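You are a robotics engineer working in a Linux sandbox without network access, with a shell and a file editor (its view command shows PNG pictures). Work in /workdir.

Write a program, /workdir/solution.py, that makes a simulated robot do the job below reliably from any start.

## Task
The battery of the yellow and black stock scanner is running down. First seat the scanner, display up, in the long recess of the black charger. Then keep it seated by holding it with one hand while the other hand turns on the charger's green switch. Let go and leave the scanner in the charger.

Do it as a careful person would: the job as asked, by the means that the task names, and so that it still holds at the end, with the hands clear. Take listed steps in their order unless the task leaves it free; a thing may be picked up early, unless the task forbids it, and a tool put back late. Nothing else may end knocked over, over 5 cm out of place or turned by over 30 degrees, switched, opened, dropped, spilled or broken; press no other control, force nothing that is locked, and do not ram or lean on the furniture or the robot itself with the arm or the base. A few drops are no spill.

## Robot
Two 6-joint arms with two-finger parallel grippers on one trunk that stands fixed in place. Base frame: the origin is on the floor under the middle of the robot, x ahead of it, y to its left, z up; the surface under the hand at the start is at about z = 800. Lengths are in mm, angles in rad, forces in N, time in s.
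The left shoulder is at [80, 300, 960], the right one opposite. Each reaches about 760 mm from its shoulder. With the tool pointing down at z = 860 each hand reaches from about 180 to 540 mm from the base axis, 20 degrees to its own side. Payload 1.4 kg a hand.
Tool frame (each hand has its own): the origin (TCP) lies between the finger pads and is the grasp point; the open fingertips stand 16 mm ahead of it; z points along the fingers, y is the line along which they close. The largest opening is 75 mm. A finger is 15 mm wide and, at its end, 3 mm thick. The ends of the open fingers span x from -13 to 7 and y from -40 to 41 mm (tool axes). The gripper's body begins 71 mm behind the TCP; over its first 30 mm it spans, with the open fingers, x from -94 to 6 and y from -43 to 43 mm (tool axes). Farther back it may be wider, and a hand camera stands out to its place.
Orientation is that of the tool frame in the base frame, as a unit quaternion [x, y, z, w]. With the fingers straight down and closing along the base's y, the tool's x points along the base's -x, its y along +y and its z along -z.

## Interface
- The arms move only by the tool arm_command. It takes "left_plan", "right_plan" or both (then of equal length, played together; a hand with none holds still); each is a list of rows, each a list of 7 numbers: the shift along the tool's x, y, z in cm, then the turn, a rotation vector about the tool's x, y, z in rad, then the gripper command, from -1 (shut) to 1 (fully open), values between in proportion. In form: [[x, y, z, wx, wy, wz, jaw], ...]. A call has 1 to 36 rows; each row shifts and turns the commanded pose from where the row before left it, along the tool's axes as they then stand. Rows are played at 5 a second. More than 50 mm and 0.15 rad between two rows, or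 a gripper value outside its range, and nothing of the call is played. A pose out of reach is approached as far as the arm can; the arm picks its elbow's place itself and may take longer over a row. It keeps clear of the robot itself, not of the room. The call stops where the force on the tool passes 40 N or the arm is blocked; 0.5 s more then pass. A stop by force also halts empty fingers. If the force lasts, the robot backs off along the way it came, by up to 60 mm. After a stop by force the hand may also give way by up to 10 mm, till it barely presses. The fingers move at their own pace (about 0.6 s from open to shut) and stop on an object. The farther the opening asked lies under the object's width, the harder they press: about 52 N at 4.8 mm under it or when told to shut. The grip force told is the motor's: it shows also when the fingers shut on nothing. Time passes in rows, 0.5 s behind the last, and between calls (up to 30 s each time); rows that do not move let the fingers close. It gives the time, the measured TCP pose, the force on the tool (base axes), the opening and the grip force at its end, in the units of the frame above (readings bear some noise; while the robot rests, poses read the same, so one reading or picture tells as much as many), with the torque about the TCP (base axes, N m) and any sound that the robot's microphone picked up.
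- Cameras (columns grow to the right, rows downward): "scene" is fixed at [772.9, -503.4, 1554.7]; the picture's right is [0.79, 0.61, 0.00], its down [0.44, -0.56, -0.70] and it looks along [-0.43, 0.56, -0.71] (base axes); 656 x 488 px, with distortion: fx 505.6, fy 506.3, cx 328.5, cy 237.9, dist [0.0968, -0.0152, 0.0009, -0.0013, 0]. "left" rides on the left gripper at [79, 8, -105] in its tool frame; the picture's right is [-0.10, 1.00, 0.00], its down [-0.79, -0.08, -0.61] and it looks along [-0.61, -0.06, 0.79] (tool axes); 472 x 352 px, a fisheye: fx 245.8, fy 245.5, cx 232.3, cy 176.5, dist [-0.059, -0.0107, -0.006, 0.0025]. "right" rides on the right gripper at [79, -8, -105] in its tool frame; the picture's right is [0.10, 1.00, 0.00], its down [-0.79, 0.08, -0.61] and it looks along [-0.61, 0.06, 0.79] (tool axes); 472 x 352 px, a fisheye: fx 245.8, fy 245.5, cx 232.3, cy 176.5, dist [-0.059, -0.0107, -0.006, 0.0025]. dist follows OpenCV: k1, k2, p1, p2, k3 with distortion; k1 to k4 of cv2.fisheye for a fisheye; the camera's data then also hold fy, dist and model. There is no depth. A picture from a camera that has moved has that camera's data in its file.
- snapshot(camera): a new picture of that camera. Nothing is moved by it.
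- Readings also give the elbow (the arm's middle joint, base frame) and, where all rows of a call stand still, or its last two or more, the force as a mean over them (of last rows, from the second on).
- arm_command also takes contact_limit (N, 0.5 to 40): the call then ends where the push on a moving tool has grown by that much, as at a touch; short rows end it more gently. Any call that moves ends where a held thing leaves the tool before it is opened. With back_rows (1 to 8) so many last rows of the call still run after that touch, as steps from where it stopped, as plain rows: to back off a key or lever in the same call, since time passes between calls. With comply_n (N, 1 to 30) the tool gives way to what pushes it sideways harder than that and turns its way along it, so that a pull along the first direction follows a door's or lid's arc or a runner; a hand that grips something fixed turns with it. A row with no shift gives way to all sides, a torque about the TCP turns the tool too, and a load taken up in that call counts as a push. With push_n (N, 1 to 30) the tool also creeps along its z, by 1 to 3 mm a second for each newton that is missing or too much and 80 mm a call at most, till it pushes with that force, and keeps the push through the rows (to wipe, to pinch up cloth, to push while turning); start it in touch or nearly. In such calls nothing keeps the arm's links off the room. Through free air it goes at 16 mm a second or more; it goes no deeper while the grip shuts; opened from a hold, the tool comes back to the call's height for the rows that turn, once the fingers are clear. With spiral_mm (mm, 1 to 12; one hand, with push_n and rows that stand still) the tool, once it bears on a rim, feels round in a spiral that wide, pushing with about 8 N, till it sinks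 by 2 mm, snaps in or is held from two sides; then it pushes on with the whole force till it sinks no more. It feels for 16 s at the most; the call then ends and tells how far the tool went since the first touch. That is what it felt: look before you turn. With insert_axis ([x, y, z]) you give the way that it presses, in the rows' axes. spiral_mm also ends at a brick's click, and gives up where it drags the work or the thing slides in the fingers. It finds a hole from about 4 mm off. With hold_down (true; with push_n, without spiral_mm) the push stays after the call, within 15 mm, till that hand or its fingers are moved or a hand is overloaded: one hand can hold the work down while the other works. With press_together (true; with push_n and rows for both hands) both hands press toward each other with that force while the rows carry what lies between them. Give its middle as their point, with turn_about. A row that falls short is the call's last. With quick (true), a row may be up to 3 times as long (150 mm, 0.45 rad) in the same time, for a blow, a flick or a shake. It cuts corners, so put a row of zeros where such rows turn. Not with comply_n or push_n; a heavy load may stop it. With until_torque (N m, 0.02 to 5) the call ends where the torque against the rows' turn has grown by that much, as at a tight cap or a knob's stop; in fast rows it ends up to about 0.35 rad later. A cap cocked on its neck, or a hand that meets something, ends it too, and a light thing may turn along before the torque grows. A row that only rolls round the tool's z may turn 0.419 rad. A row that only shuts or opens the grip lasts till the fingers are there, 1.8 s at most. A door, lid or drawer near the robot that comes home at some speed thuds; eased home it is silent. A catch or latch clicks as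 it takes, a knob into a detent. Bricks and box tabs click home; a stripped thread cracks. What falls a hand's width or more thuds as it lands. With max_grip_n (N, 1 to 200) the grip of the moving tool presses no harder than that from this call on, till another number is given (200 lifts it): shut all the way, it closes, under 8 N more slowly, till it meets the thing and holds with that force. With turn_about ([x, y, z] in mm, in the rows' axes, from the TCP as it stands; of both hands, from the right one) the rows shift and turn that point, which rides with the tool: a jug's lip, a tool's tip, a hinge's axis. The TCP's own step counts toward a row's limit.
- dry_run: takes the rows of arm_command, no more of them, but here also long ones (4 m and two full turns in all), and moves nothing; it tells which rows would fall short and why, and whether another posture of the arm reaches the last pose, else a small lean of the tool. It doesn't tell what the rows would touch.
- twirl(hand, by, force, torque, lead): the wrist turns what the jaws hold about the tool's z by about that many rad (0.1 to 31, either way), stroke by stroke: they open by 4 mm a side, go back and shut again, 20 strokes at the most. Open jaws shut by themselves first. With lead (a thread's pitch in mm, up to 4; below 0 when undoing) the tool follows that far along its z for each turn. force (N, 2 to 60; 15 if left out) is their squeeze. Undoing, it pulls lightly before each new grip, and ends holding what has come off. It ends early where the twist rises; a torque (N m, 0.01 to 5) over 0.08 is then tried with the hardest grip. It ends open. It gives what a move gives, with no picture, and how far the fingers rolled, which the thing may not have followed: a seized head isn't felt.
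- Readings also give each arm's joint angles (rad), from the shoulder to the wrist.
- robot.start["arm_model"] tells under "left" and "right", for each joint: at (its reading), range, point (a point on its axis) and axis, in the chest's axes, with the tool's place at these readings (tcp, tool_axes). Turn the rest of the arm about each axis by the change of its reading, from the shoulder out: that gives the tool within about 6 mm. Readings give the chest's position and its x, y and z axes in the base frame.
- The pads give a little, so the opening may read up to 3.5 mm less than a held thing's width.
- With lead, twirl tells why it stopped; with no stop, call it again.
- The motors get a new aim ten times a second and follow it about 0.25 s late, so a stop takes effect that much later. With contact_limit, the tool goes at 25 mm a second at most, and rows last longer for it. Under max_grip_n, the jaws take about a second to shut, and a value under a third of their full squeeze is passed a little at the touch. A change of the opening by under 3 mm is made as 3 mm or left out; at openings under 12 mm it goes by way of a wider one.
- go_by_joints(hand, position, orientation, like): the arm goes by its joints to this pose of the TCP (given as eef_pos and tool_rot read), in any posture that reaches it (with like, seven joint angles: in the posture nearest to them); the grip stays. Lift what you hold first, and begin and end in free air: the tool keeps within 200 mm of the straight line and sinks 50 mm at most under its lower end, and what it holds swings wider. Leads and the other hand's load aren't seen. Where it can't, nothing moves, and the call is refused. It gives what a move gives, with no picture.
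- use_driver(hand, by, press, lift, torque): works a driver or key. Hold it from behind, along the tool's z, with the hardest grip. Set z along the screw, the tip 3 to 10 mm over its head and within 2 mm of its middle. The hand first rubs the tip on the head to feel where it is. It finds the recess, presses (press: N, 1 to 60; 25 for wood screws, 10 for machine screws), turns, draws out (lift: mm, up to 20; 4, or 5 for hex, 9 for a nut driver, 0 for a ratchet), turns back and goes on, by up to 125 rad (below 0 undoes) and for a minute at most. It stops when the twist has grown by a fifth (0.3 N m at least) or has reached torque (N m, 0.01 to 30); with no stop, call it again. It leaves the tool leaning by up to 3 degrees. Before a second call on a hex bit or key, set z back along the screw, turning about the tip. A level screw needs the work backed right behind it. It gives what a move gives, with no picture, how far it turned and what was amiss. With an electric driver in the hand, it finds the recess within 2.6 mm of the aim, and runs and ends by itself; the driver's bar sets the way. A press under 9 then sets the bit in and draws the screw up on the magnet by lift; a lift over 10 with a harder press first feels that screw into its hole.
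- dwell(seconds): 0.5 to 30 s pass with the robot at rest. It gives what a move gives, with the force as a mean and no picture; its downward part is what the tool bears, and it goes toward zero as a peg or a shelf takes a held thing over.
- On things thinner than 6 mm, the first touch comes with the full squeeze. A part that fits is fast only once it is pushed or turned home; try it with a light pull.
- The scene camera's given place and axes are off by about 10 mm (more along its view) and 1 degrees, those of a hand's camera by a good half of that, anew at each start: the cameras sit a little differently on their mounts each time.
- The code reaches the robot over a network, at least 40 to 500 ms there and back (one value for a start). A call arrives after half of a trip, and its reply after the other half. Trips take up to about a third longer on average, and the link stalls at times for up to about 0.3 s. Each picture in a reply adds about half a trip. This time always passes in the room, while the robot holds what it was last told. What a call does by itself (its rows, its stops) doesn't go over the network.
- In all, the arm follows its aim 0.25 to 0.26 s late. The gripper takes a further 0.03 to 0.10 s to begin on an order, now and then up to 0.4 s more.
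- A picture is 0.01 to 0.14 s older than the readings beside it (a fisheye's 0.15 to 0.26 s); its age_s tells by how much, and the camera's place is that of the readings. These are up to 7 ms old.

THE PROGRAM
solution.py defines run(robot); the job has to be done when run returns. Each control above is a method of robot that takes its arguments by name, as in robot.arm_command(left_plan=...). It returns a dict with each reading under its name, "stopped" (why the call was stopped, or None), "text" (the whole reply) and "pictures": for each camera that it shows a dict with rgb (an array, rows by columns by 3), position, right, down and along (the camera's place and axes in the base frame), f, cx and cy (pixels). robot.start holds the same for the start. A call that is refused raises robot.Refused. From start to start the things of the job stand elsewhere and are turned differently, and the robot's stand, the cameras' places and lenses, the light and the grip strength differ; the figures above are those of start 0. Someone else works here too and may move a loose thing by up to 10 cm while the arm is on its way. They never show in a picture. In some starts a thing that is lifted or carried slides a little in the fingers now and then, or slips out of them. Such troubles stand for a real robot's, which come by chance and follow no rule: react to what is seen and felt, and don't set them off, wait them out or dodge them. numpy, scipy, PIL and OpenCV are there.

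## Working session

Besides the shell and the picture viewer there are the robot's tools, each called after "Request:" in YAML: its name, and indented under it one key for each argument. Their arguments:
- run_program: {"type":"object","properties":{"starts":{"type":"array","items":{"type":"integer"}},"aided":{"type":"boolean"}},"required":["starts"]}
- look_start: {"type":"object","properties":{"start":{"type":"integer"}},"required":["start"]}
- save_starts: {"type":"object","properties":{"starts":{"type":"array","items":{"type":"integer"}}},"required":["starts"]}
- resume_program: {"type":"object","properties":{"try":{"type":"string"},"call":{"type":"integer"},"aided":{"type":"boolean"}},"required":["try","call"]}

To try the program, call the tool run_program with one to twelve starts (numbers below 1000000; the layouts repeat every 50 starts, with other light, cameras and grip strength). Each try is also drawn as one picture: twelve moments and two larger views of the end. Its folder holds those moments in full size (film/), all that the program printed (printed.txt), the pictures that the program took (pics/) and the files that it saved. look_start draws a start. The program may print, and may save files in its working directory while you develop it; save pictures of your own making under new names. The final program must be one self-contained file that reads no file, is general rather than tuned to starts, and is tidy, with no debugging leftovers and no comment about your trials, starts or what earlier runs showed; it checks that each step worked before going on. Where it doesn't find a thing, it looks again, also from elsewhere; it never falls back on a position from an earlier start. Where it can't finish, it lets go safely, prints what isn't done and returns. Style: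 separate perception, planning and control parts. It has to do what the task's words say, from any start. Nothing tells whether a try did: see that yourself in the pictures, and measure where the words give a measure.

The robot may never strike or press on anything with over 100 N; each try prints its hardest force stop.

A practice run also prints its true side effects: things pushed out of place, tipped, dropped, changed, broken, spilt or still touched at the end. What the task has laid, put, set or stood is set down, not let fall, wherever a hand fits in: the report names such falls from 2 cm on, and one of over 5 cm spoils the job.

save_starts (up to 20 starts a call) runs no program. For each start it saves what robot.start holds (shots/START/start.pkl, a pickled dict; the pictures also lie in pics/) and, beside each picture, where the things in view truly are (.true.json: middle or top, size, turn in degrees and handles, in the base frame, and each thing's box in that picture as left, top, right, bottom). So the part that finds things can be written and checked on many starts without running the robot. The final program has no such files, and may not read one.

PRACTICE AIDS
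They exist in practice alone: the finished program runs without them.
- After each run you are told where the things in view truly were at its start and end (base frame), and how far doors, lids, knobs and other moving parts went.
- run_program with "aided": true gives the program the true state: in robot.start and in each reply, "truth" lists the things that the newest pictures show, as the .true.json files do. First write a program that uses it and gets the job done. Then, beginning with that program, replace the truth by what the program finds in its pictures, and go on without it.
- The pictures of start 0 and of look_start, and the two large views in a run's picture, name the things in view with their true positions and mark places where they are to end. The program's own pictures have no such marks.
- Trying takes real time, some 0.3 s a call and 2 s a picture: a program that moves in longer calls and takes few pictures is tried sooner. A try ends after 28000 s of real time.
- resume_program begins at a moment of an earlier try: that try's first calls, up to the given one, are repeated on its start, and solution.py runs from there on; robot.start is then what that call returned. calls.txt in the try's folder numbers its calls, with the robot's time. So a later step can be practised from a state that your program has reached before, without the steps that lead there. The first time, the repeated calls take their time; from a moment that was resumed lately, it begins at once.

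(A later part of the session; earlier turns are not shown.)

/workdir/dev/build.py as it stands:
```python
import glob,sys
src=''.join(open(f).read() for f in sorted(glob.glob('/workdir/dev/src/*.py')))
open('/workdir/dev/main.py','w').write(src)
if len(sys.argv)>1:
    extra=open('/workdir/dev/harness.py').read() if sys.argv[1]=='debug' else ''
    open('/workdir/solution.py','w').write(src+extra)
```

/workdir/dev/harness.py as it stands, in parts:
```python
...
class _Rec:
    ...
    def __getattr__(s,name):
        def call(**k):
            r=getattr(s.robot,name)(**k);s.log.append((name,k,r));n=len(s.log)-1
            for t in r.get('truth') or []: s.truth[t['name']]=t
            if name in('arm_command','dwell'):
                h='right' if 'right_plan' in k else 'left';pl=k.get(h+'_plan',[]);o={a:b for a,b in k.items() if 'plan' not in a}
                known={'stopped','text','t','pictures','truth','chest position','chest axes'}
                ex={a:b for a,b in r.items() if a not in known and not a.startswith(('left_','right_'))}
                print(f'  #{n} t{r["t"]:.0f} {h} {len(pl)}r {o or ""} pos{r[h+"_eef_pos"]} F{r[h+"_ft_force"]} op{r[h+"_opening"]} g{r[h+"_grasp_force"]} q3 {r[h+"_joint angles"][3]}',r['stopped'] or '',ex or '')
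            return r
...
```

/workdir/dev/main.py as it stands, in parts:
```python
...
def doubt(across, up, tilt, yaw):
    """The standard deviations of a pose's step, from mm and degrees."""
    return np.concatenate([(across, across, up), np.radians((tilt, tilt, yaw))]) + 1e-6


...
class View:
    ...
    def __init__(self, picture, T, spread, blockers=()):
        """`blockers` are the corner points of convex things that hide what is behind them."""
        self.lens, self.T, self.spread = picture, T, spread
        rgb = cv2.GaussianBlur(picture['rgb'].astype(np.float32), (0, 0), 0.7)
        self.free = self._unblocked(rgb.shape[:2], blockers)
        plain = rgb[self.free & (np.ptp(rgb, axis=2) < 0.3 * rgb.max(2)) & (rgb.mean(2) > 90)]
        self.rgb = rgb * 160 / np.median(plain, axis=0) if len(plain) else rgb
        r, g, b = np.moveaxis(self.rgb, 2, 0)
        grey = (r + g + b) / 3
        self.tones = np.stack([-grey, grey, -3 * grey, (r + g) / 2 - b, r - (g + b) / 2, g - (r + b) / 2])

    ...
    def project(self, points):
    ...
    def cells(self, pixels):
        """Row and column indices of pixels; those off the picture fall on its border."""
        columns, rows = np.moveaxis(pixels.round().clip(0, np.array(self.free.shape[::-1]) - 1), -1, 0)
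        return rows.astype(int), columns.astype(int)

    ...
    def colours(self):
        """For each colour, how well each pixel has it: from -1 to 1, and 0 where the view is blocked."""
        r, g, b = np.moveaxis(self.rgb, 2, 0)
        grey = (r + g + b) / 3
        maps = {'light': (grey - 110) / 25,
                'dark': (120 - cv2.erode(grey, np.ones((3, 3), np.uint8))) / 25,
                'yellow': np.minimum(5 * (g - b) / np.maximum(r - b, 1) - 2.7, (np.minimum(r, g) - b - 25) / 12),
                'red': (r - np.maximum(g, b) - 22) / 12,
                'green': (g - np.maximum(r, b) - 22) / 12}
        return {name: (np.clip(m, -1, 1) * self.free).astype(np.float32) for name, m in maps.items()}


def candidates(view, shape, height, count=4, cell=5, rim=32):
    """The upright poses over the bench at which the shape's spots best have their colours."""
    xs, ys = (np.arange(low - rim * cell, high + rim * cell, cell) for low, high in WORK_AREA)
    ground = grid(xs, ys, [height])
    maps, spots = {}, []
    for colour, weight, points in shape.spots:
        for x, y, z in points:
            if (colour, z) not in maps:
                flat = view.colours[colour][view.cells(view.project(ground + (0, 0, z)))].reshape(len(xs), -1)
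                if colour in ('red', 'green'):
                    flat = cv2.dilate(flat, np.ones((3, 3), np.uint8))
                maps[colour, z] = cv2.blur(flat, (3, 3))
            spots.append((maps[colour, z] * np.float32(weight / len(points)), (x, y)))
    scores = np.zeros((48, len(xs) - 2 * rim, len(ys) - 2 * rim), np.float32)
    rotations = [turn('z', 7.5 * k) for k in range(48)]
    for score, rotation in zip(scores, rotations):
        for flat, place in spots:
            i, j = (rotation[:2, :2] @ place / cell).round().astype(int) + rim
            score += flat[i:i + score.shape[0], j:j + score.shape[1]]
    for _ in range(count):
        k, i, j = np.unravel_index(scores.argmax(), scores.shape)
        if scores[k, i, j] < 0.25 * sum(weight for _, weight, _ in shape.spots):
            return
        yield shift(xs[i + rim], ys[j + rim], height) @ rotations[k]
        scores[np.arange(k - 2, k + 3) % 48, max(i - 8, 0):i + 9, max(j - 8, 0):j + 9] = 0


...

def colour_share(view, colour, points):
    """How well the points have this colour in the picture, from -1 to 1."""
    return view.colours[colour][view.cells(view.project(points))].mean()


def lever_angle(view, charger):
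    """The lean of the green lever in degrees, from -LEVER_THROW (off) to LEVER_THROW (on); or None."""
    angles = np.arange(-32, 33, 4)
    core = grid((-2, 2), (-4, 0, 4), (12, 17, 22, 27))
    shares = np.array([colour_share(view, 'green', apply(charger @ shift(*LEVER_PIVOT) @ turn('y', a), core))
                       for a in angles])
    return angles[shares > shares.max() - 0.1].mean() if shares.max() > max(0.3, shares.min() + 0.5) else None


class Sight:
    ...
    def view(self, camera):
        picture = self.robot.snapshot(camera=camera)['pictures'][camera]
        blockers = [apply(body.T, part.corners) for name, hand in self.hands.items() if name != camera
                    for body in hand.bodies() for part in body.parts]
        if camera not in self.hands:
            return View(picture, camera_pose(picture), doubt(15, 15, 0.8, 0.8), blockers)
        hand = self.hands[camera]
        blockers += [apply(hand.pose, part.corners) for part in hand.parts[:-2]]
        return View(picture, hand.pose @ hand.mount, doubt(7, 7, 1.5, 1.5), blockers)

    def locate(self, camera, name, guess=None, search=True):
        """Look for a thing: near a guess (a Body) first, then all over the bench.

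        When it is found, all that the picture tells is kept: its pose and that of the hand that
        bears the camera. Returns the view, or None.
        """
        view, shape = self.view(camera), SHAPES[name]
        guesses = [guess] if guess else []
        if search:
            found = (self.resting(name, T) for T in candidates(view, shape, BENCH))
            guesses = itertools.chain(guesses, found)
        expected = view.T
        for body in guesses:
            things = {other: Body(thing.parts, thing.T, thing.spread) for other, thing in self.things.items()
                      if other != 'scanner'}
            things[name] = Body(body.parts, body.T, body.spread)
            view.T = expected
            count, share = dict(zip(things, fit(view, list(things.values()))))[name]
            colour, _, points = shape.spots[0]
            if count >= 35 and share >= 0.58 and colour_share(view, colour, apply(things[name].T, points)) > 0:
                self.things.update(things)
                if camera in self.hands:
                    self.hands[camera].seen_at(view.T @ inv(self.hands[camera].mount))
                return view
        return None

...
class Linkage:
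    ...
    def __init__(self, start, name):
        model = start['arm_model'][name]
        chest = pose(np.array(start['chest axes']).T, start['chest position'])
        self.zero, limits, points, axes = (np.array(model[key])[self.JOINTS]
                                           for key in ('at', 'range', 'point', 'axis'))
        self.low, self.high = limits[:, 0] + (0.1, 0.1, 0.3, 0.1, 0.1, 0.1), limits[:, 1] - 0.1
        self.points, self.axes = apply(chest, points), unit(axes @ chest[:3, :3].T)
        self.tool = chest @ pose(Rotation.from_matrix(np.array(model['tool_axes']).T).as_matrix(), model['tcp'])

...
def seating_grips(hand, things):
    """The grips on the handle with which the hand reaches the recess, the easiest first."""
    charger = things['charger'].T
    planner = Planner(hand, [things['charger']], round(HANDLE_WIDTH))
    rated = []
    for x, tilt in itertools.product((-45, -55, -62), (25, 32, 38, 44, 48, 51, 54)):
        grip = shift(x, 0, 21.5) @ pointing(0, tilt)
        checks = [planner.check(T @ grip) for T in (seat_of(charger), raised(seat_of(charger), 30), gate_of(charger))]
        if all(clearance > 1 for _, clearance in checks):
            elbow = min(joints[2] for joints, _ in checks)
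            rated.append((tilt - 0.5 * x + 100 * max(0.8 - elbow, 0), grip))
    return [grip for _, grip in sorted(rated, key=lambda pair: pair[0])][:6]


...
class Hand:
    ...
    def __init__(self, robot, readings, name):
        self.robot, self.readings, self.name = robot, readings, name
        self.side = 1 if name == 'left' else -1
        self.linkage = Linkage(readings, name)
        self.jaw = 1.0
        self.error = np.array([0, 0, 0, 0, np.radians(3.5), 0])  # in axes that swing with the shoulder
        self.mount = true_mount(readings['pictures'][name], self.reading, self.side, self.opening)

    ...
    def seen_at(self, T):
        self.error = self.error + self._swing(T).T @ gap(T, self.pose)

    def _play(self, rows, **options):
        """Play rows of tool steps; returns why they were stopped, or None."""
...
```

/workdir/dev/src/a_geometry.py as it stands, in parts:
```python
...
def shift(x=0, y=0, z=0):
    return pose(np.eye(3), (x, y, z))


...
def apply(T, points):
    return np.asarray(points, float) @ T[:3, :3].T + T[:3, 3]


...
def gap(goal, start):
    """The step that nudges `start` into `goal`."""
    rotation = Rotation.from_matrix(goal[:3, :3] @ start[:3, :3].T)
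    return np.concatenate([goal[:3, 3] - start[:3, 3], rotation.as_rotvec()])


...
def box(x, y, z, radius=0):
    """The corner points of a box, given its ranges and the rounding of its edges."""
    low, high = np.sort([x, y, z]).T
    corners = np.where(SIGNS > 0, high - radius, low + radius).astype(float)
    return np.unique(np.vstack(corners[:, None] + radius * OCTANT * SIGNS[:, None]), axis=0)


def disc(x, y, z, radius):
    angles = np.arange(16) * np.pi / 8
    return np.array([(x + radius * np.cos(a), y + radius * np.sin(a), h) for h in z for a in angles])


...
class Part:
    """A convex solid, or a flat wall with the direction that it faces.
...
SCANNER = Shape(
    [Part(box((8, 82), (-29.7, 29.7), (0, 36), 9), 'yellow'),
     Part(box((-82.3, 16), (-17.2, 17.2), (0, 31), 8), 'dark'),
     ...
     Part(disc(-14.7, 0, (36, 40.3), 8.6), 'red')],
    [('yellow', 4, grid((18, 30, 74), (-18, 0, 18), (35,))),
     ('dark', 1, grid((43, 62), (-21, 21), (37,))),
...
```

View /workdir/view/a.png

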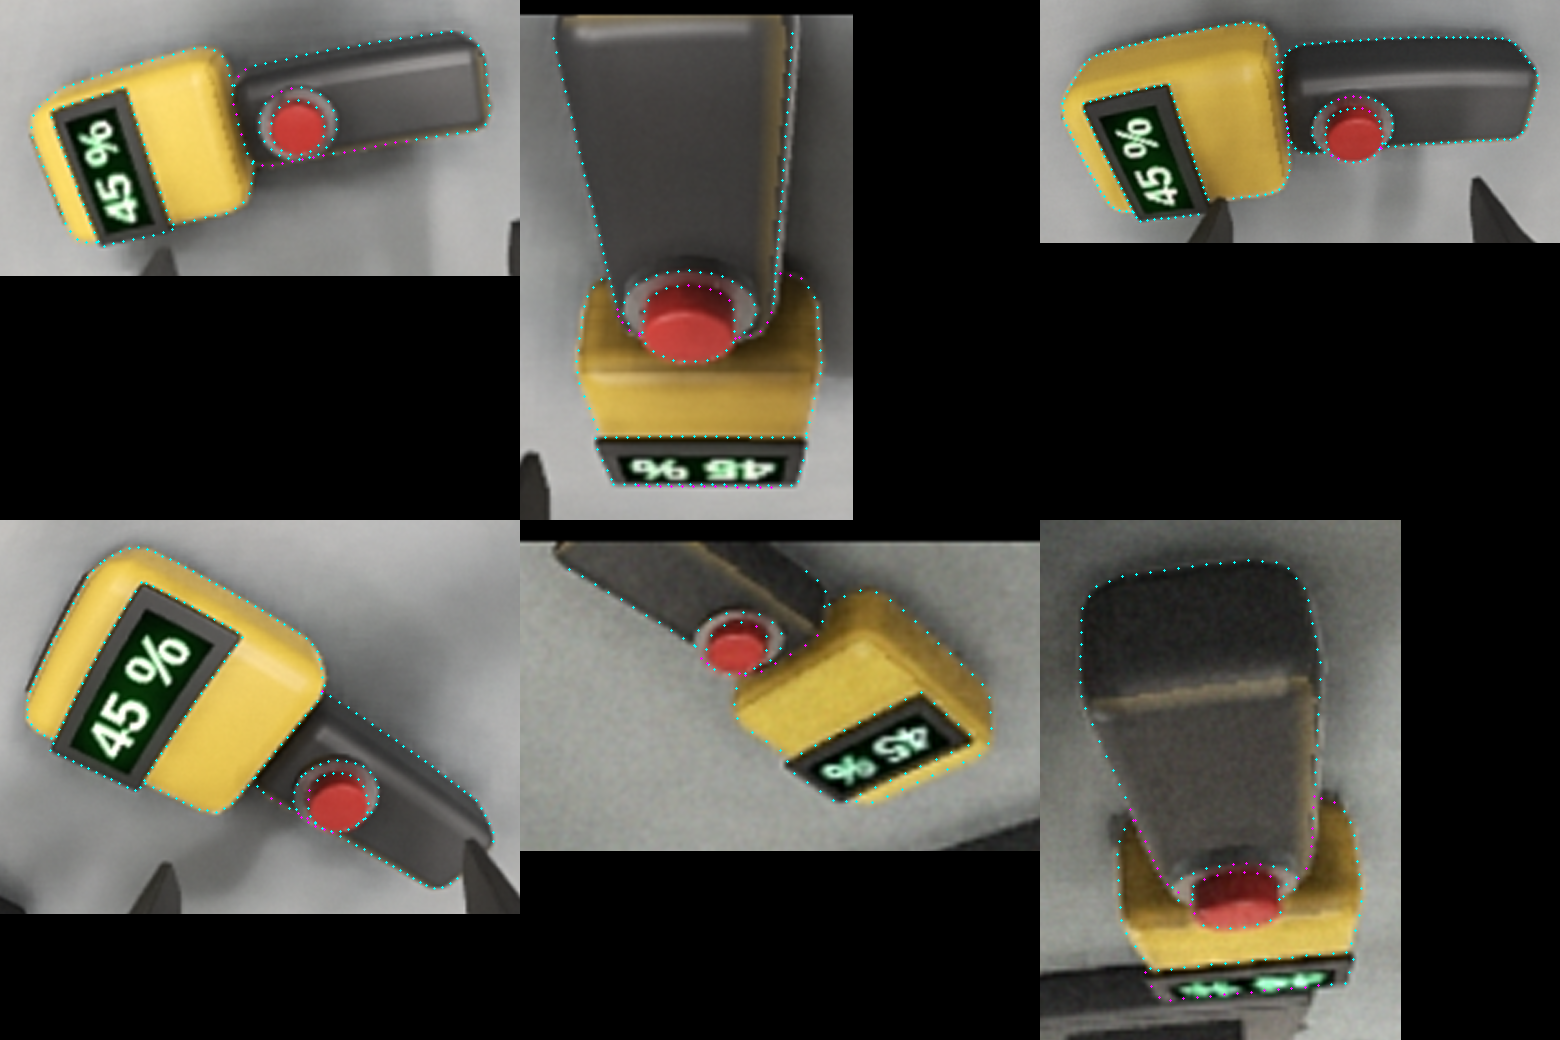

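```bash
cd /workdir/dev; cat > ed.py <<'EOF'
import glob
def rep(a,b,n=1):
    hits=[f for f in glob.glob('/workdir/dev/src/*.py')+['/workdir/dev/harness.py'] if a in open(f).read()]
    assert len(hits)==1,(a,hits)
    s=open(hits[0]).read();assert s.count(a)==n,(a,s.count(a));open(hits[0],'w').write(s.replace(a,b))
def span(a,z,b):
    hits=[f for f in glob.glob('/workdir/dev/src/*.py') if a in open(f).read()];assert len(hits)==1,(a,hits)
    s=open(hits[0]).read();i=s.index(a);j=s.index(z,i) if z else len(s);open(hits[0],'w').write(s[:i]+b+s[j:])
EOF
python - <<'EOF'
from ed import *
span("    [Part(box((8, 82)","    [('yellow', 4","""    [Part(box((7.8, 82), (-29.7, 29.7), (0, 35.8), 8.9), 'yellow'),
     Part(box((-82.4, 7), (-17.3, 17.3), (0, 28.8), 7), 'dark'),
     Part(box((37.6, 67), (-27.7, 27.7), (35.8, 38)), 'dark'),
     Part(disc(-14.7, 0, (33.5, 33.7), 13.1), 'light'),
     Part(disc(-14.7, 0, (33.7, 40), 8.8), 'red')],
""")
rep("np.array([0, 0, 0, 0, np.radians(3.5), 0])  # in axes that swing with the shoulder","np.zeros(6)  # in axes that swing with the shoulder\n        self.spread = doubt(6, 6, 3.5, 3.5)")
rep("gap(T, self.pose)\n","gap(T, self.pose)\n        self.spread = doubt(6, 6, 1.5, 1.5)\n")
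rep("hand.mount, doubt(7, 7, 1.5, 1.5), blockers","hand.mount, hand.spread, blockers")
rep("shift(x, 0, 21.5)","shift(x, 0, 21)")
rep("(0.1, 0.1, 0.3, 0.1, 0.1, 0.1)","(0.1, 0.1, 0.42, 0.1, 0.1, 0.1)")
rep("not a.startswith(('left_','right_'))","not a.startswith(('left_','right_')) and 'allow' not in a")
EOF
python build.py debug
```

```text
(no output)
```

Request:
run_program:
  starts: [34]
  aided: true

```text
start 34: the program ran to its end; ended at 26 s after 15 calls; force stops 0; side effects: none; picture: runs/007_start34/film.png
truly, at the start (base frame, mm): stock scanner middle [367.0, 32.0, 818.0], turned -85.0 degrees; scanner cradle top [638.0, 0.0, 825.0], turned -90.0 degrees; scanner charger power switch middle [577.0, -55.0, 839.0], turned to -0.0 degrees (shut 0.0, open 56.0); infrared thermometer middle [557.0, -318.0, 818.0], turned 90.0 degrees; infrared thermometer measure button middle [572.0, -318.0, 836.0], slid to -0.0 (shut 0.0, open 4.0); thickness gauge lifting knob middle [445.0, 420.0, 908.0], slid to -0.0 (shut 0.0, open 18.0); thickness gauge zero button middle [451.0, 356.0, 988.0], slid to -0.0 (shut 0.0, open 4.0); thickness gauge power switch middle [497.0, 340.0, 844.0], turned to -0.0 degrees (shut 0.0, open 56.0); stock scanner scan button middle [352.0, 31.0, 836.0], slid to -0.0 (shut 0.0, open 4.0); marker filter middle [280.0, 586.0, 850.0], turned 90.0 degrees; mixing bench third drawer middle [375.0, -67.0, 691.0], slid to 0.0 (shut 0.0, open 330.0)
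truly, at the end (base frame, mm): stock scanner middle [367.0, 32.0, 818.0], turned -85.0 degrees; scanner cradle top [638.0, 0.0, 825.0], turned -90.0 degrees; scanner charger power switch middle [577.0, -55.0, 839.0], turned to -0.0 degrees (shut 0.0, open 56.0); stock scanner scan button middle [352.0, 31.0, 836.0], slid to -0.0 (shut 0.0, open 4.0); mixing bench third drawer middle [375.0, -67.0, 691.0], slid to 0.0 (shut 0.0, open 330.0); infrared thermometer measure button middle [572.0, -318.0, 836.0], slid to -0.0 (shut 0.0, open 4.0); infrared thermometer middle [557.0, -318.0, 818.0], turned 90.0 degrees; thickness gauge power switch middle [497.0, 340.0, 844.0], turned to -0.0 degrees (shut 0.0, open 56.0); thickness gauge zero button middle [451.0, 356.0, 988.0], slid to -0.0 (shut 0.0, open 4.0); thickness gauge lifting knob middle [445.0, 420.0, 908.0], slid to -0.0 (shut 0.0, open 18.0)
truly, parts that move: scanner charger power switch turns from 0 (shut) to 56 (open) degrees: -0 at the start, -0 to -0 on the way, -0 at the end; infrared thermometer measure button slides from 0 (shut) to 4 (open) mm: -0 at the start, -0 to -0 on the way, -0 at the end; thickness gauge lifting knob slides from 0 (shut) to 18 (open) mm: -0 at the start, -0 to -0 on the way, -0 at the end; thickness gauge zero button slides from 0 (shut) to 4 (open) mm: -0 at the start, -0 to -0 on the way, -0 at the end; thickness gauge power switch turns from 0 (shut) to 56 (open) degrees: -0 at the start, -0 to -0 on the way, -0 at the end; stock scanner scan button slides from 0 (shut) to 4 (open) mm: -0 at the start, -0 to -0 on the way, -0 at the end; mixing bench third drawer slides from 0 (shut) to 330 (open) mm: 0 at the start, 0 to 0 on the way, 0 at the end
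00.0] ypr[-0.4, -0.0, -0.0] rel [-197.7, 377.9, -0.0] ypr[0.6, -0.0, -0.0] handerr[3.4, -0.6, 7.8, 1.3, -4.3, 1.7] 0.3s
>> watch
  #7 t16 right 21r  pos[568.3, -149.6, 987.5] F[-7.9, -0.2, -3.3] op75.0 g0.0 q3 0.738  
       err [0.0, -2.0, 4.5, 0.0, -0.7, -0.7] 
>> seat_scanner
>> find_scanner
  #8 look left scanner [120/0.91 76/0.85 79/0.93] [370.6, 37.0, 800.0] ypr[4.1, -0.0, -0.0] rel [-271.0, 31.1, -0.0] ypr[5.1, -0.0, -0.0] ERR [0.0, -0.9, -0.0] tilt0 handerr[4.1, -0.6, 6.5, 1.6, -4.2, 1.5] 0.4s
PLAN grip [-45.0, 0.0, 21.0] ypr[0.0, -48.0, 0.0] open 64 goal False 0.2s
>> grasp
  #9 t18 left 3r  pos[327.7, 144.3, 1037.7] F[-1.5, 0.7, -0.3] op64.0 g0.1 q3 1.477  
  #10 t22 left 14r  pos[326.4, 37.2, 885.4] F[-0.2, 0.7, 1.8] op64.0 g0.1 q3 2.093  
       err [3.2, 0.0, 4.1, -0.8, -0.1, 0.9] 
  #11 look left scanner [76/0.90 79/0.78 113/0.73] [371.0, 37.8, 800.0] ypr[4.0, -0.0, 0.0] rel [-270.6, 31.8, -0.0] ypr[5.1, -0.0, -0.0] ERR [0.4, -0.2, -0.0] tilt0 handerr[1.0, -2.7, 9.3, 0.7, -4.6, 1.7] 0.3s
  #12 t23 left 3r  pos[327.1, 37.5, 876.7] F[0.9, 0.3, 2.1] op64.0 g0.1 q3 2.105  
       err [-0.2, 0.3, -0.0, -0.1, 0.1, -0.1] 
  #13 look left scanner [72/0.95 75/0.76 119/0.73] [371.0, 37.8, 800.0] ypr[3.9, -0.0, 0.0] rel [-270.5, 31.9, -0.0] ypr[4.9, -0.0, -0.0] ERR [0.5, -0.1, -0.0] tilt0 handerr[0.9, -2.1, 8.7, 0.8, -4.6, 1.8] 0.3s
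  #14 t26 left 6r  pos[327.7, 35.9, 848.6] F[0.1, -0.3, 2.3] op64.0 g0.0 q3 2.15  
       err [0.7, -1.0, 0.3, -0.0, 0.1, 0.1] 
  #15 look left scanner [59/0.95 74/0.77 100/0.60] [60/0.97 73/0.76 100/0.60] [57/0.67 74/0.77 10/0.17] [46/0.55 77/0.80 7/0.16] [57/0.66 73/0.76 2/0.04] NOT FOUND 1.1s
TROUBLE ('the scanner is no longer under the hand',)
Traceback (most recent call last):
  File "solution.py", line 1071, in run
    try: _run(rec)
         ~~~~^^^^^
  File "solution.py", line 1005, in run
    job.seat_scanner()
    ~~~~~~~~~~~~~~~~^^
  File "solution.py", line 1062, in w
    def w(s,*a,_g=f,_n=n,**k): print('>>',_n);return _g(s,*a,**k)
                                                     ~~^^^^^^^^^^
  File "solution.py", line 972, in seat_scanner
    self.grasp(move)
    ~~~~~~~~~~^^^^^^
  File "solution.py", line 1062, in w
    def w(s,*a,_g=f,_n=n,**k): print('>>',_n);return _g(s,*a,**k)
                                                     ~~^^^^^^^^^^
  File "solution.py", line 914, in grasp
    raise Trouble('the scanner is no longer under the hand')
<run_path>.Trouble: the scanner is no longer under the hand
```

```bash
cd /workdir/dev; python - <<'EOF'
from ed import *
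rep("""            colour, _, points = shape.spots[0]
            if count >= 35 and share >= 0.58 and colour_share(view, colour, apply(things[name].T, points)) > 0:
""","""            if count >= 35 and share >= (0.5 if body is guess else 0.58):
""")
rep("""        yield shift(xs[i + rim], ys[j + rim], height) @ rotations[k]
""","""        T, (colour, _, points) = shift(xs[i + rim], ys[j + rim], height) @ rotations[k], shape.spots[0]
        if view.colour_share(colour, apply(T, points)) > 0:
            yield T
""")
span("def colour_share","def lever_angle","")
rep("colour_share(view, 'green'","view.colour_share('green'")
rep("""maps.items()}

""","""maps.items()}

    def colour_share(self, colour, points):
        return self.colours[colour][self.cells(self.project(points))].mean()

""")
rep("""        grey = (r + g + b) / 3
        self.tones = np.stack([-grey, grey, -3 * grey, (r + g) / 2 - b,""","""        grey = (r + g) / 2
        self.tones = np.stack([-grey, grey, -3 * grey, grey - b,""")
EOF
python build.py debug
```

```text
(no output)
```

Request:
run_program:
  starts: [34]
  aided: true

```text
start 34: the program ran to its end; ended at 90 s after 52 calls; force stops 0; side effects: none; picture: runs/008_start34/film.png
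truly, at the start (base frame, mm): stock scanner middle [367.0, 32.0, 818.0], turned -85.0 degrees; scanner cradle top [638.0, 0.0, 825.0], turned -90.0 degrees; scanner charger power switch middle [577.0, -55.0, 839.0], turned to -0.0 degrees (shut 0.0, open 56.0); infrared thermometer middle [557.0, -318.0, 818.0], turned 90.0 degrees; infrared thermometer measure button middle [572.0, -318.0, 836.0], slid to -0.0 (shut 0.0, open 4.0); thickness gauge lifting knob middle [445.0, 420.0, 908.0], slid to -0.0 (shut 0.0, open 18.0); thickness gauge zero button middle [451.0, 356.0, 988.0], slid to -0.0 (shut 0.0, open 4.0); thickness gauge power switch middle [497.0, 340.0, 844.0], turned to -0.0 degrees (shut 0.0, open 56.0); stock scanner scan button middle [352.0, 31.0, 836.0], slid to -0.0 (shut 0.0, open 4.0); marker filter middle [280.0, 586.0, 850.0], turned 90.0 degrees; mixing bench third drawer middle [375.0, -67.0, 691.0], slid to 0.0 (shut 0.0, open 330.0)
truly, at the end (base frame, mm): stock scanner middle [640.0, -1.0, 843.0], turned -88.0 degrees; scanner cradle top [638.0, 0.0, 825.0], turned -90.0 degrees; scanner charger power switch middle [593.0, -55.0, 839.0], turned to 56.0 degrees (shut 0.0, open 56.0); stock scanner scan button middle [626.0, -1.0, 861.0], slid to -0.0 (shut 0.0, open 4.0); infrared thermometer measure button middle [572.0, -318.0, 836.0], slid to -0.0 (shut 0.0, open 4.0); infrared thermometer middle [557.0, -318.0, 818.0], turned 90.0 degrees; thickness gauge power switch middle [497.0, 340.0, 844.0], turned to -0.0 degrees (shut 0.0, open 56.0); thickness gauge zero button middle [451.0, 356.0, 988.0], slid to -0.0 (shut 0.0, open 4.0)
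truly, parts that move: scanner charger power switch turns from 0 (shut) to 56 (open) degrees: -0 at the start, -0 to 56 on the way, 56 at the end; infrared thermometer measure button slides from 0 (shut) to 4 (open) mm: -0 at the start, -0 to -0 on the way, -0 at the end; thickness gauge lifting knob slides from 0 (shut) to 18 (open) mm: -0 at the start, -0 to -0 on the way, -0 at the end; thickness gauge zero button slides from 0 (shut) to 4 (open) mm: -0 at the start, -0 to -0 on the way, -0 at the end; thickness gauge power switch turns from 0 (shut) to 56 (open) degrees: -0 at the start, -0 to -0 on the way, -0 at the end; stock scanner scan button slides from 0 (shut) to 4 (open) mm: -0 at the start, -0 to -0 on the way, -0 at the end; mixing bench third drawer slides from 0 (shut) to 330 (open) mm: 0 at the start, 0 to 0 on the way, 0 at the end
 
  #34 t60 right 27r  pos[533.6, -76.8, 875.1] F[2.5, 1.0, -1.2] op0.0 g41.1 q3 1.801  
       err [0.3, -0.4, -9.4, 0.1, 1.0, 0.6] 
  #35 look right charger [146/0.75 0/0.00] [641.1, 1.1, 800.0] ypr[-1.0, -0.0, -0.0] handerr[3.4, -6.7, -10.2, 2.8, 5.5, -3.1] 0.2s
  #36 t62 right 5r  pos[533.6, -56.8, 873.1] F[3.0, 0.4, 0.8] op0.0 g41.4 q3 1.826  
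       err [0.5, -0.4, 6.5, -0.0, -0.7, 0.0] 
  #37 t63 right 2r  pos[533.8, -55.7, 872.8] F[-1.8, -1.5, 2.1] op0.0 g41.3 q3 1.827  
       err [0.7, 0.7, 6.2, -0.1, -0.6, -0.2] 
  #38 t64 right 2r  pos[532.4, -56.3, 864.2] F[-3.4, -0.9, 1.2] op0.0 g41.7 q3 1.827  
       err [-0.7, 0.1, -2.4, -0.2, 0.2, -0.1] 
  #39 t65 right 2r  pos[533.1, -56.1, 865.7] F[-3.5, -1.5, 0.7] op0.0 g41.3 q3 1.822  
       err [-0.0, 0.3, -0.9, -0.2, 0.2, -0.1] 
  #40 look right charger [137/0.78 0/0.00] [641.1, 1.1, 800.0] ypr[-1.0, -0.0, -0.0] handerr[3.8, -8.4, -11.2, 2.9, 5.3, -2.8] 0.2s
  #41 t66 right 3r  pos[541.2, -51.6, 862.6] F[-4.1, -1.8, 1.0] op0.0 g41.6 q3 1.782  
       err [0.1, -1.3, 0.0, 0.0, -0.2, 0.3] 
  #42 look right charger [112/0.79 0/0.00] [641.1, 1.1, 800.0] ypr[-1.0, -0.0, -0.0] handerr[3.3, -8.7, -11.2, 2.8, 5.3, -2.9] 0.2s
  #43 t68 right 2r  pos[541.5, -48.3, 863.9] F[-4.1, -1.8, 1.2] op0.0 g41.9 q3 1.773  
       err [0.2, 1.5, 1.6, 0.0, -0.1, 0.1] 
  #44 t69 right 2r  pos[541.7, -48.9, 863.2] F[-3.1, -1.6, 1.2] op0.0 g41.4 q3 1.773  
       err [0.4, 0.9, 0.9, 0.1, -0.1, -0.1] 
  #45 t72 right 13r  pos[550.6, -48.9, 861.4] F[-13.6, -5.4, 6.9] op0.0 g41.4 q3 1.616  
       err [-22.8, 1.4, -1.2, 1.3, 5.3, 2.2] 
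  #46 t74 right 10r  pos[576.5, -49.8, 868.5] F[-4.9, -4.7, 6.5] op0.0 g41.4 q3 1.576  {'heard': 'click'}
       err [3.0, 0.4, 5.0, 0.1, -0.4, 0.3] 
  #47 t78 right 13r  pos[540.7, -71.8, 871.1] F[3.7, 1.1, -1.5] op0.0 g41.7 q3 1.885  
       err [18.6, 2.4, -15.8, -1.9, -4.1, -2.8] 2 stops
>> watch
  #48 t84 right 31r  pos[560.6, -141.7, 990.0] F[-5.7, -1.4, -2.9] op0.0 g41.5 q3 0.564  
       err [-2.0, -1.4, 4.5, 0.1, 0.4, -0.2] 
  #49 look right charger [130/0.62 6/1.00] [641.1, 1.1, 800.0] ypr[-1.0, 0.0, -0.0] handerr[-7.0, -3.9, -9.7, 2.2, 5.8, -3.4] 0.2s
right 30.0
  #50 look scene charger [135/0.73 0/0.00] [641.1, 1.1, 800.0] ypr[-1.0, -0.0, -0.0] 0.3s
scene None
>> release
  #51 t87 left 3r  pos[604.3, 3.4, 838.2] F[-1.3, 2.4, -0.1] op46.5 g0.0 q3 0.965  
  #52 t90 left 10r  pos[605.9, 3.5, 904.5] F[-1.4, 1.1, -2.5] op46.5 g0.0 q3 0.771  
       err [1.6, 0.1, -8.8, -0.2, -0.3, -0.1]
```

```bash
cd /workdir; cat runs/008*/printed.txt | tail -n +18
```

```text
>> grasp
  #9 t18 left 3r  pos[328.0, 145.2, 1037.5] F[-1.4, 0.8, -2.2] op64.0 g0.0 q3 1.482  
  #10 t22 left 14r  pos[326.2, 36.8, 885.7] F[0.6, 0.1, 2.2] op64.0 g0.0 q3 2.089  
       err [2.6, -0.4, 4.8, -0.9, 0.0, 0.7] 
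  #11 look left scanner [80/0.95 77/0.76 114/0.74] [371.1, 37.3, 800.0] ypr[4.1, -0.0, 0.0] rel [-270.6, 31.3, -0.0] ypr[5.1, -0.0, -0.0] ERR [0.4, -0.7, -0.0] tilt0 handerr[1.5, -3.0, 9.0, 0.6, -4.5, 1.9] 0.3s
  #12 t23 left 3r  pos[327.8, 36.5, 877.0] F[-0.4, -1.1, 1.9] op64.0 g0.1 q3 2.103  
       err [0.5, -0.8, -0.0, 0.1, 0.1, -0.3] 
  #13 look left scanner [74/0.93 74/0.76 117/0.71] [371.2, 37.3, 800.0] ypr[4.0, -0.0, 0.0] rel [-270.5, 31.4, -0.0] ypr[5.0, -0.0, -0.0] ERR [0.5, -0.6, -0.0] tilt0 handerr[1.4, -3.0, 8.7, 0.8, -4.6, 1.7] 0.3s
  #14 t26 left 6r  pos[327.0, 37.0, 848.5] F[0.5, 0.2, 1.5] op64.0 g0.0 q3 2.159  
       err [-0.5, -0.3, 0.2, 0.1, -0.0, -0.5] 
  #15 look left scanner [60/0.95 75/0.78 99/0.59] [372.1, 37.1, 800.0] ypr[4.0, -0.0, 0.0] rel [-269.6, 31.2, -0.0] ypr[5.0, -0.0, -0.0] ERR [1.4, -0.8, -0.0] tilt0 handerr[2.4, -2.2, 8.8, 0.7, -4.6, 1.8] 0.3s
  #16 t28 left 7r  pos[326.6, 38.0, 811.4] F[0.6, 0.1, 2.4] op64.0 g0.0 q3 2.217  
       err [-0.4, 0.8, -0.8, 0.1, -0.1, -0.0] 
  #17 t30 left 3r  pos[326.8, 38.3, 810.9] F[-1.8, 2.3, 1.0] op35.5 g53.8 q3 2.215  
>> carry
  #18 t32 left 6r  pos[322.1, 46.3, 824.1] F[0.7, 0.0, -5.9] op35.5 g54.3 q3 2.19  
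       err [-4.7, 8.0, -14.4, 2.4, 1.5, 0.1] 
  #19 t33 left 4r  pos[322.7, 41.6, 837.1] F[0.1, 1.7, -4.7] op35.5 g54.1 q3 2.18  
       err [-4.1, 3.3, -1.6, 0.8, 1.0, -0.1] 
  #20 t34 left 2r  pos[325.4, 37.7, 838.6] F[-0.5, -0.4, -3.0] op35.5 g53.8 q3 2.176  
       err [-1.4, -0.6, -0.3, -0.1, 0.4, -0.2] 
  #21 t36 left 8r  pos[383.4, 7.5, 870.7] F[-3.2, 2.8, -2.5] op35.5 g53.5 q3 1.953  
       err [-0.4, -1.4, 9.0, -1.2, -0.8, 0.2] 
  #22 t37 left 2r  pos[383.3, 8.3, 862.3] F[-2.4, 2.9, -2.1] op35.5 g54.0 q3 1.939  
       err [-0.5, -0.6, 0.7, 0.4, 0.2, -0.2] 
>> insert
  #23 look right scanner [237/0.93 48/0.81 99/0.95] [423.6, 4.6, 850.0] ypr[-1.4, 1.1, 0.6] rel [-217.5, -0.4, 50.0] ypr[-0.4, 1.1, 0.6] ERR [-0.2, 0.4, -1.0] tilt1 handerr[-5.1, -2.9, -9.0, 2.2, 5.4, -3.5] 0.3s
  #24 t44 left 29r  pos[597.9, 2.4, 871.5] F[-6.9, 4.9, -2.9] op35.5 g53.9 q3 0.888  
       err [-1.8, -2.1, 5.8, -0.2, 0.4, 0.1] 
  #25 t45 left 2r  pos[601.1, 3.8, 868.0] F[-0.3, -0.9, 0.5] op35.5 g54.0 q3 0.908  
       err [1.4, -0.7, 2.2, -0.2, -0.2, -0.2] 
  #26 t46 left 2r  pos[599.5, 4.9, 864.9] F[-3.8, 1.6, -1.6] op35.5 g54.0 q3 0.911  
       err [-0.2, 0.4, -0.8, 0.1, 0.3, -0.2] 
  #27 look right scanner [146/0.88 9/0.90 79/0.90] [640.6, -0.3, 851.4] ypr[-3.0, 0.0, 0.2] rel [-0.5, -1.4, 51.4] ypr[-2.0, 0.0, 0.2] ERR [1.5, 2.6, -1.6] tilt1 handerr[-5.9, -2.3, -8.9, 2.2, 5.3, -3.6] 0.2s
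  #28 t48 left 2r  pos[599.4, 5.5, 859.8] F[-4.7, 3.8, -1.1] op35.5 g54.3 q3 0.899  
       err [-0.6, 0.6, -0.6, 0.0, 0.1, -0.4] 
  #29 look right scanner [138/0.84 10/1.00 71/0.85] [641.0, 1.8, 846.7] ypr[-1.1, 0.5, -0.1] rel [-0.1, 0.7, 46.7] ypr[-0.0, 0.5, -0.1] ERR [1.0, 1.8, -1.3] tilt1 handerr[-6.2, -1.9, -8.9, 2.1, 5.3, -3.8] 0.2s
>> press_down
  #30 t50 left 7r  pos[601.9, 4.1, 840.7] F[0.3, 0.1, -0.6] op35.5 g54.4 q3 0.937  
       err [2.5, -0.6, 2.8, -0.1, -0.0, 0.1] 
  #31 t52 left 4r  pos[602.1, 4.0, 836.7] F[4.0, -1.6, 0.5] op35.5 g53.9 q3 0.963  
       err [2.7, -0.7, 1.8, -0.2, -0.5, 0.2] 
  #32 look right scanner [123/0.82 10/0.91 54/0.81] [644.1, 0.8, 824.3] ypr[-0.7, -1.2, -0.5] rel [3.0, -0.2, 24.3] ypr[0.4, -1.2, -0.5] ERR [0.6, 0.9, -0.7] tilt1 handerr[-5.8, -2.0, -8.7, 2.1, 5.4, -3.8] 0.2s
>> switch_on
  #33 t54 right 3r  pos[566.8, -149.0, 987.4] F[-6.8, -1.3, -2.0] op0.0 g42.0 q3 0.74  
  #34 t60 right 27r  pos[533.6, -76.8, 875.1] F[2.5, 1.0, -1.2] op0.0 g41.1 q3 1.801  
       err [0.3, -0.4, -9.4, 0.1, 1.0, 0.6] 
  #35 look right charger [146/0.75 0/0.00] [641.1, 1.1, 800.0] ypr[-1.0, -0.0, -0.0] handerr[3.4, -6.7, -10.2, 2.8, 5.5, -3.1] 0.2s
  #36 t62 right 5r  pos[533.6, -56.8, 873.1] F[3.0, 0.4, 0.8] op0.0 g41.4 q3 1.826  
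       err [0.5, -0.4, 6.5, -0.0, -0.7, 0.0] 
  #37 t63 right 2r  pos[533.8, -55.7, 872.8] F[-1.8, -1.5, 2.1] op0.0 g41.3 q3 1.827  
       err [0.7, 0.7, 6.2, -0.1, -0.6, -0.2] 
  #38 t64 right 2r  pos[532.4, -56.3, 864.2] F[-3.4, -0.9, 1.2] op0.0 g41.7 q3 1.827  
       err [-0.7, 0.1, -2.4, -0.2, 0.2, -0.1] 
  #39 t65 right 2r  pos[533.1, -56.1, 865.7] F[-3.5, -1.5, 0.7] op0.0 g41.3 q3 1.822  
       err [-0.0, 0.3, -0.9, -0.2, 0.2, -0.1] 
  #40 look right charger [137/0.78 0/0.00] [641.1, 1.1, 800.0] ypr[-1.0, -0.0, -0.0] handerr[3.8, -8.4, -11.2, 2.9, 5.3, -2.8] 0.2s
  #41 t66 right 3r  pos[541.2, -51.6, 862.6] F[-4.1, -1.8, 1.0] op0.0 g41.6 q3 1.782  
       err [0.1, -1.3, 0.0, 0.0, -0.2, 0.3] 
  #42 look right charger [112/0.79 0/0.00] [641.1, 1.1, 800.0] ypr[-1.0, -0.0, -0.0] handerr[3.3, -8.7, -11.2, 2.8, 5.3, -2.9] 0.2s
  #43 t68 right 2r  pos[541.5, -48.3, 863.9] F[-4.1, -1.8, 1.2] op0.0 g41.9 q3 1.773  
       err [0.2, 1.5, 1.6, 0.0, -0.1, 0.1] 
  #44 t69 right 2r  pos[541.7, -48.9, 863.2] F[-3.1, -1.6, 1.2] op0.0 g41.4 q3 1.773  
       err [0.4, 0.9, 0.9, 0.1, -0.1, -0.1] 
  #45 t72 right 13r  pos[550.6, -48.9, 861.4] F[-13.6, -5.4, 6.9] op0.0 g41.4 q3 1.616  
       err [-22.8, 1.4, -1.2, 1.3, 5.3, 2.2] 
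  #46 t74 right 10r  pos[576.5, -49.8, 868.5] F[-4.9, -4.7, 6.5] op0.0 g41.4 q3 1.576  {'heard': 'click'}
       err [3.0, 0.4, 5.0, 0.1, -0.4, 0.3] 
  #47 t78 right 13r  pos[540.7, -71.8, 871.1] F[3.7, 1.1, -1.5] op0.0 g41.7 q3 1.885  
       err [18.6, 2.4, -15.8, -1.9, -4.1, -2.8] 2 stops
>> watch
  #48 t84 right 31r  pos[560.6, -141.7, 990.0] F[-5.7, -1.4, -2.9] op0.0 g41.5 q3 0.564  
       err [-2.0, -1.4, 4.5, 0.1, 0.4, -0.2] 
  #49 look right charger [130/0.62 6/1.00] [641.1, 1.1, 800.0] ypr[-1.0, 0.0, -0.0] handerr[-7.0, -3.9, -9.7, 2.2, 5.8, -3.4] 0.2s
right 30.0
  #50 look scene charger [135/0.73 0/0.00] [641.1, 1.1, 800.0] ypr[-1.0, -0.0, -0.0] 0.3s
scene None
>> release
  #51 t87 left 3r  pos[604.3, 3.4, 838.2] F[-1.3, 2.4, -0.1] op46.5 g0.0 q3 0.965  
  #52 t90 left 10r  pos[605.9, 3.5, 904.5] F[-1.4, 1.1, -2.5] op46.5 g0.0 q3 0.771  
       err [1.6, 0.1, -8.8, -0.2, -0.3, -0.1] 
```

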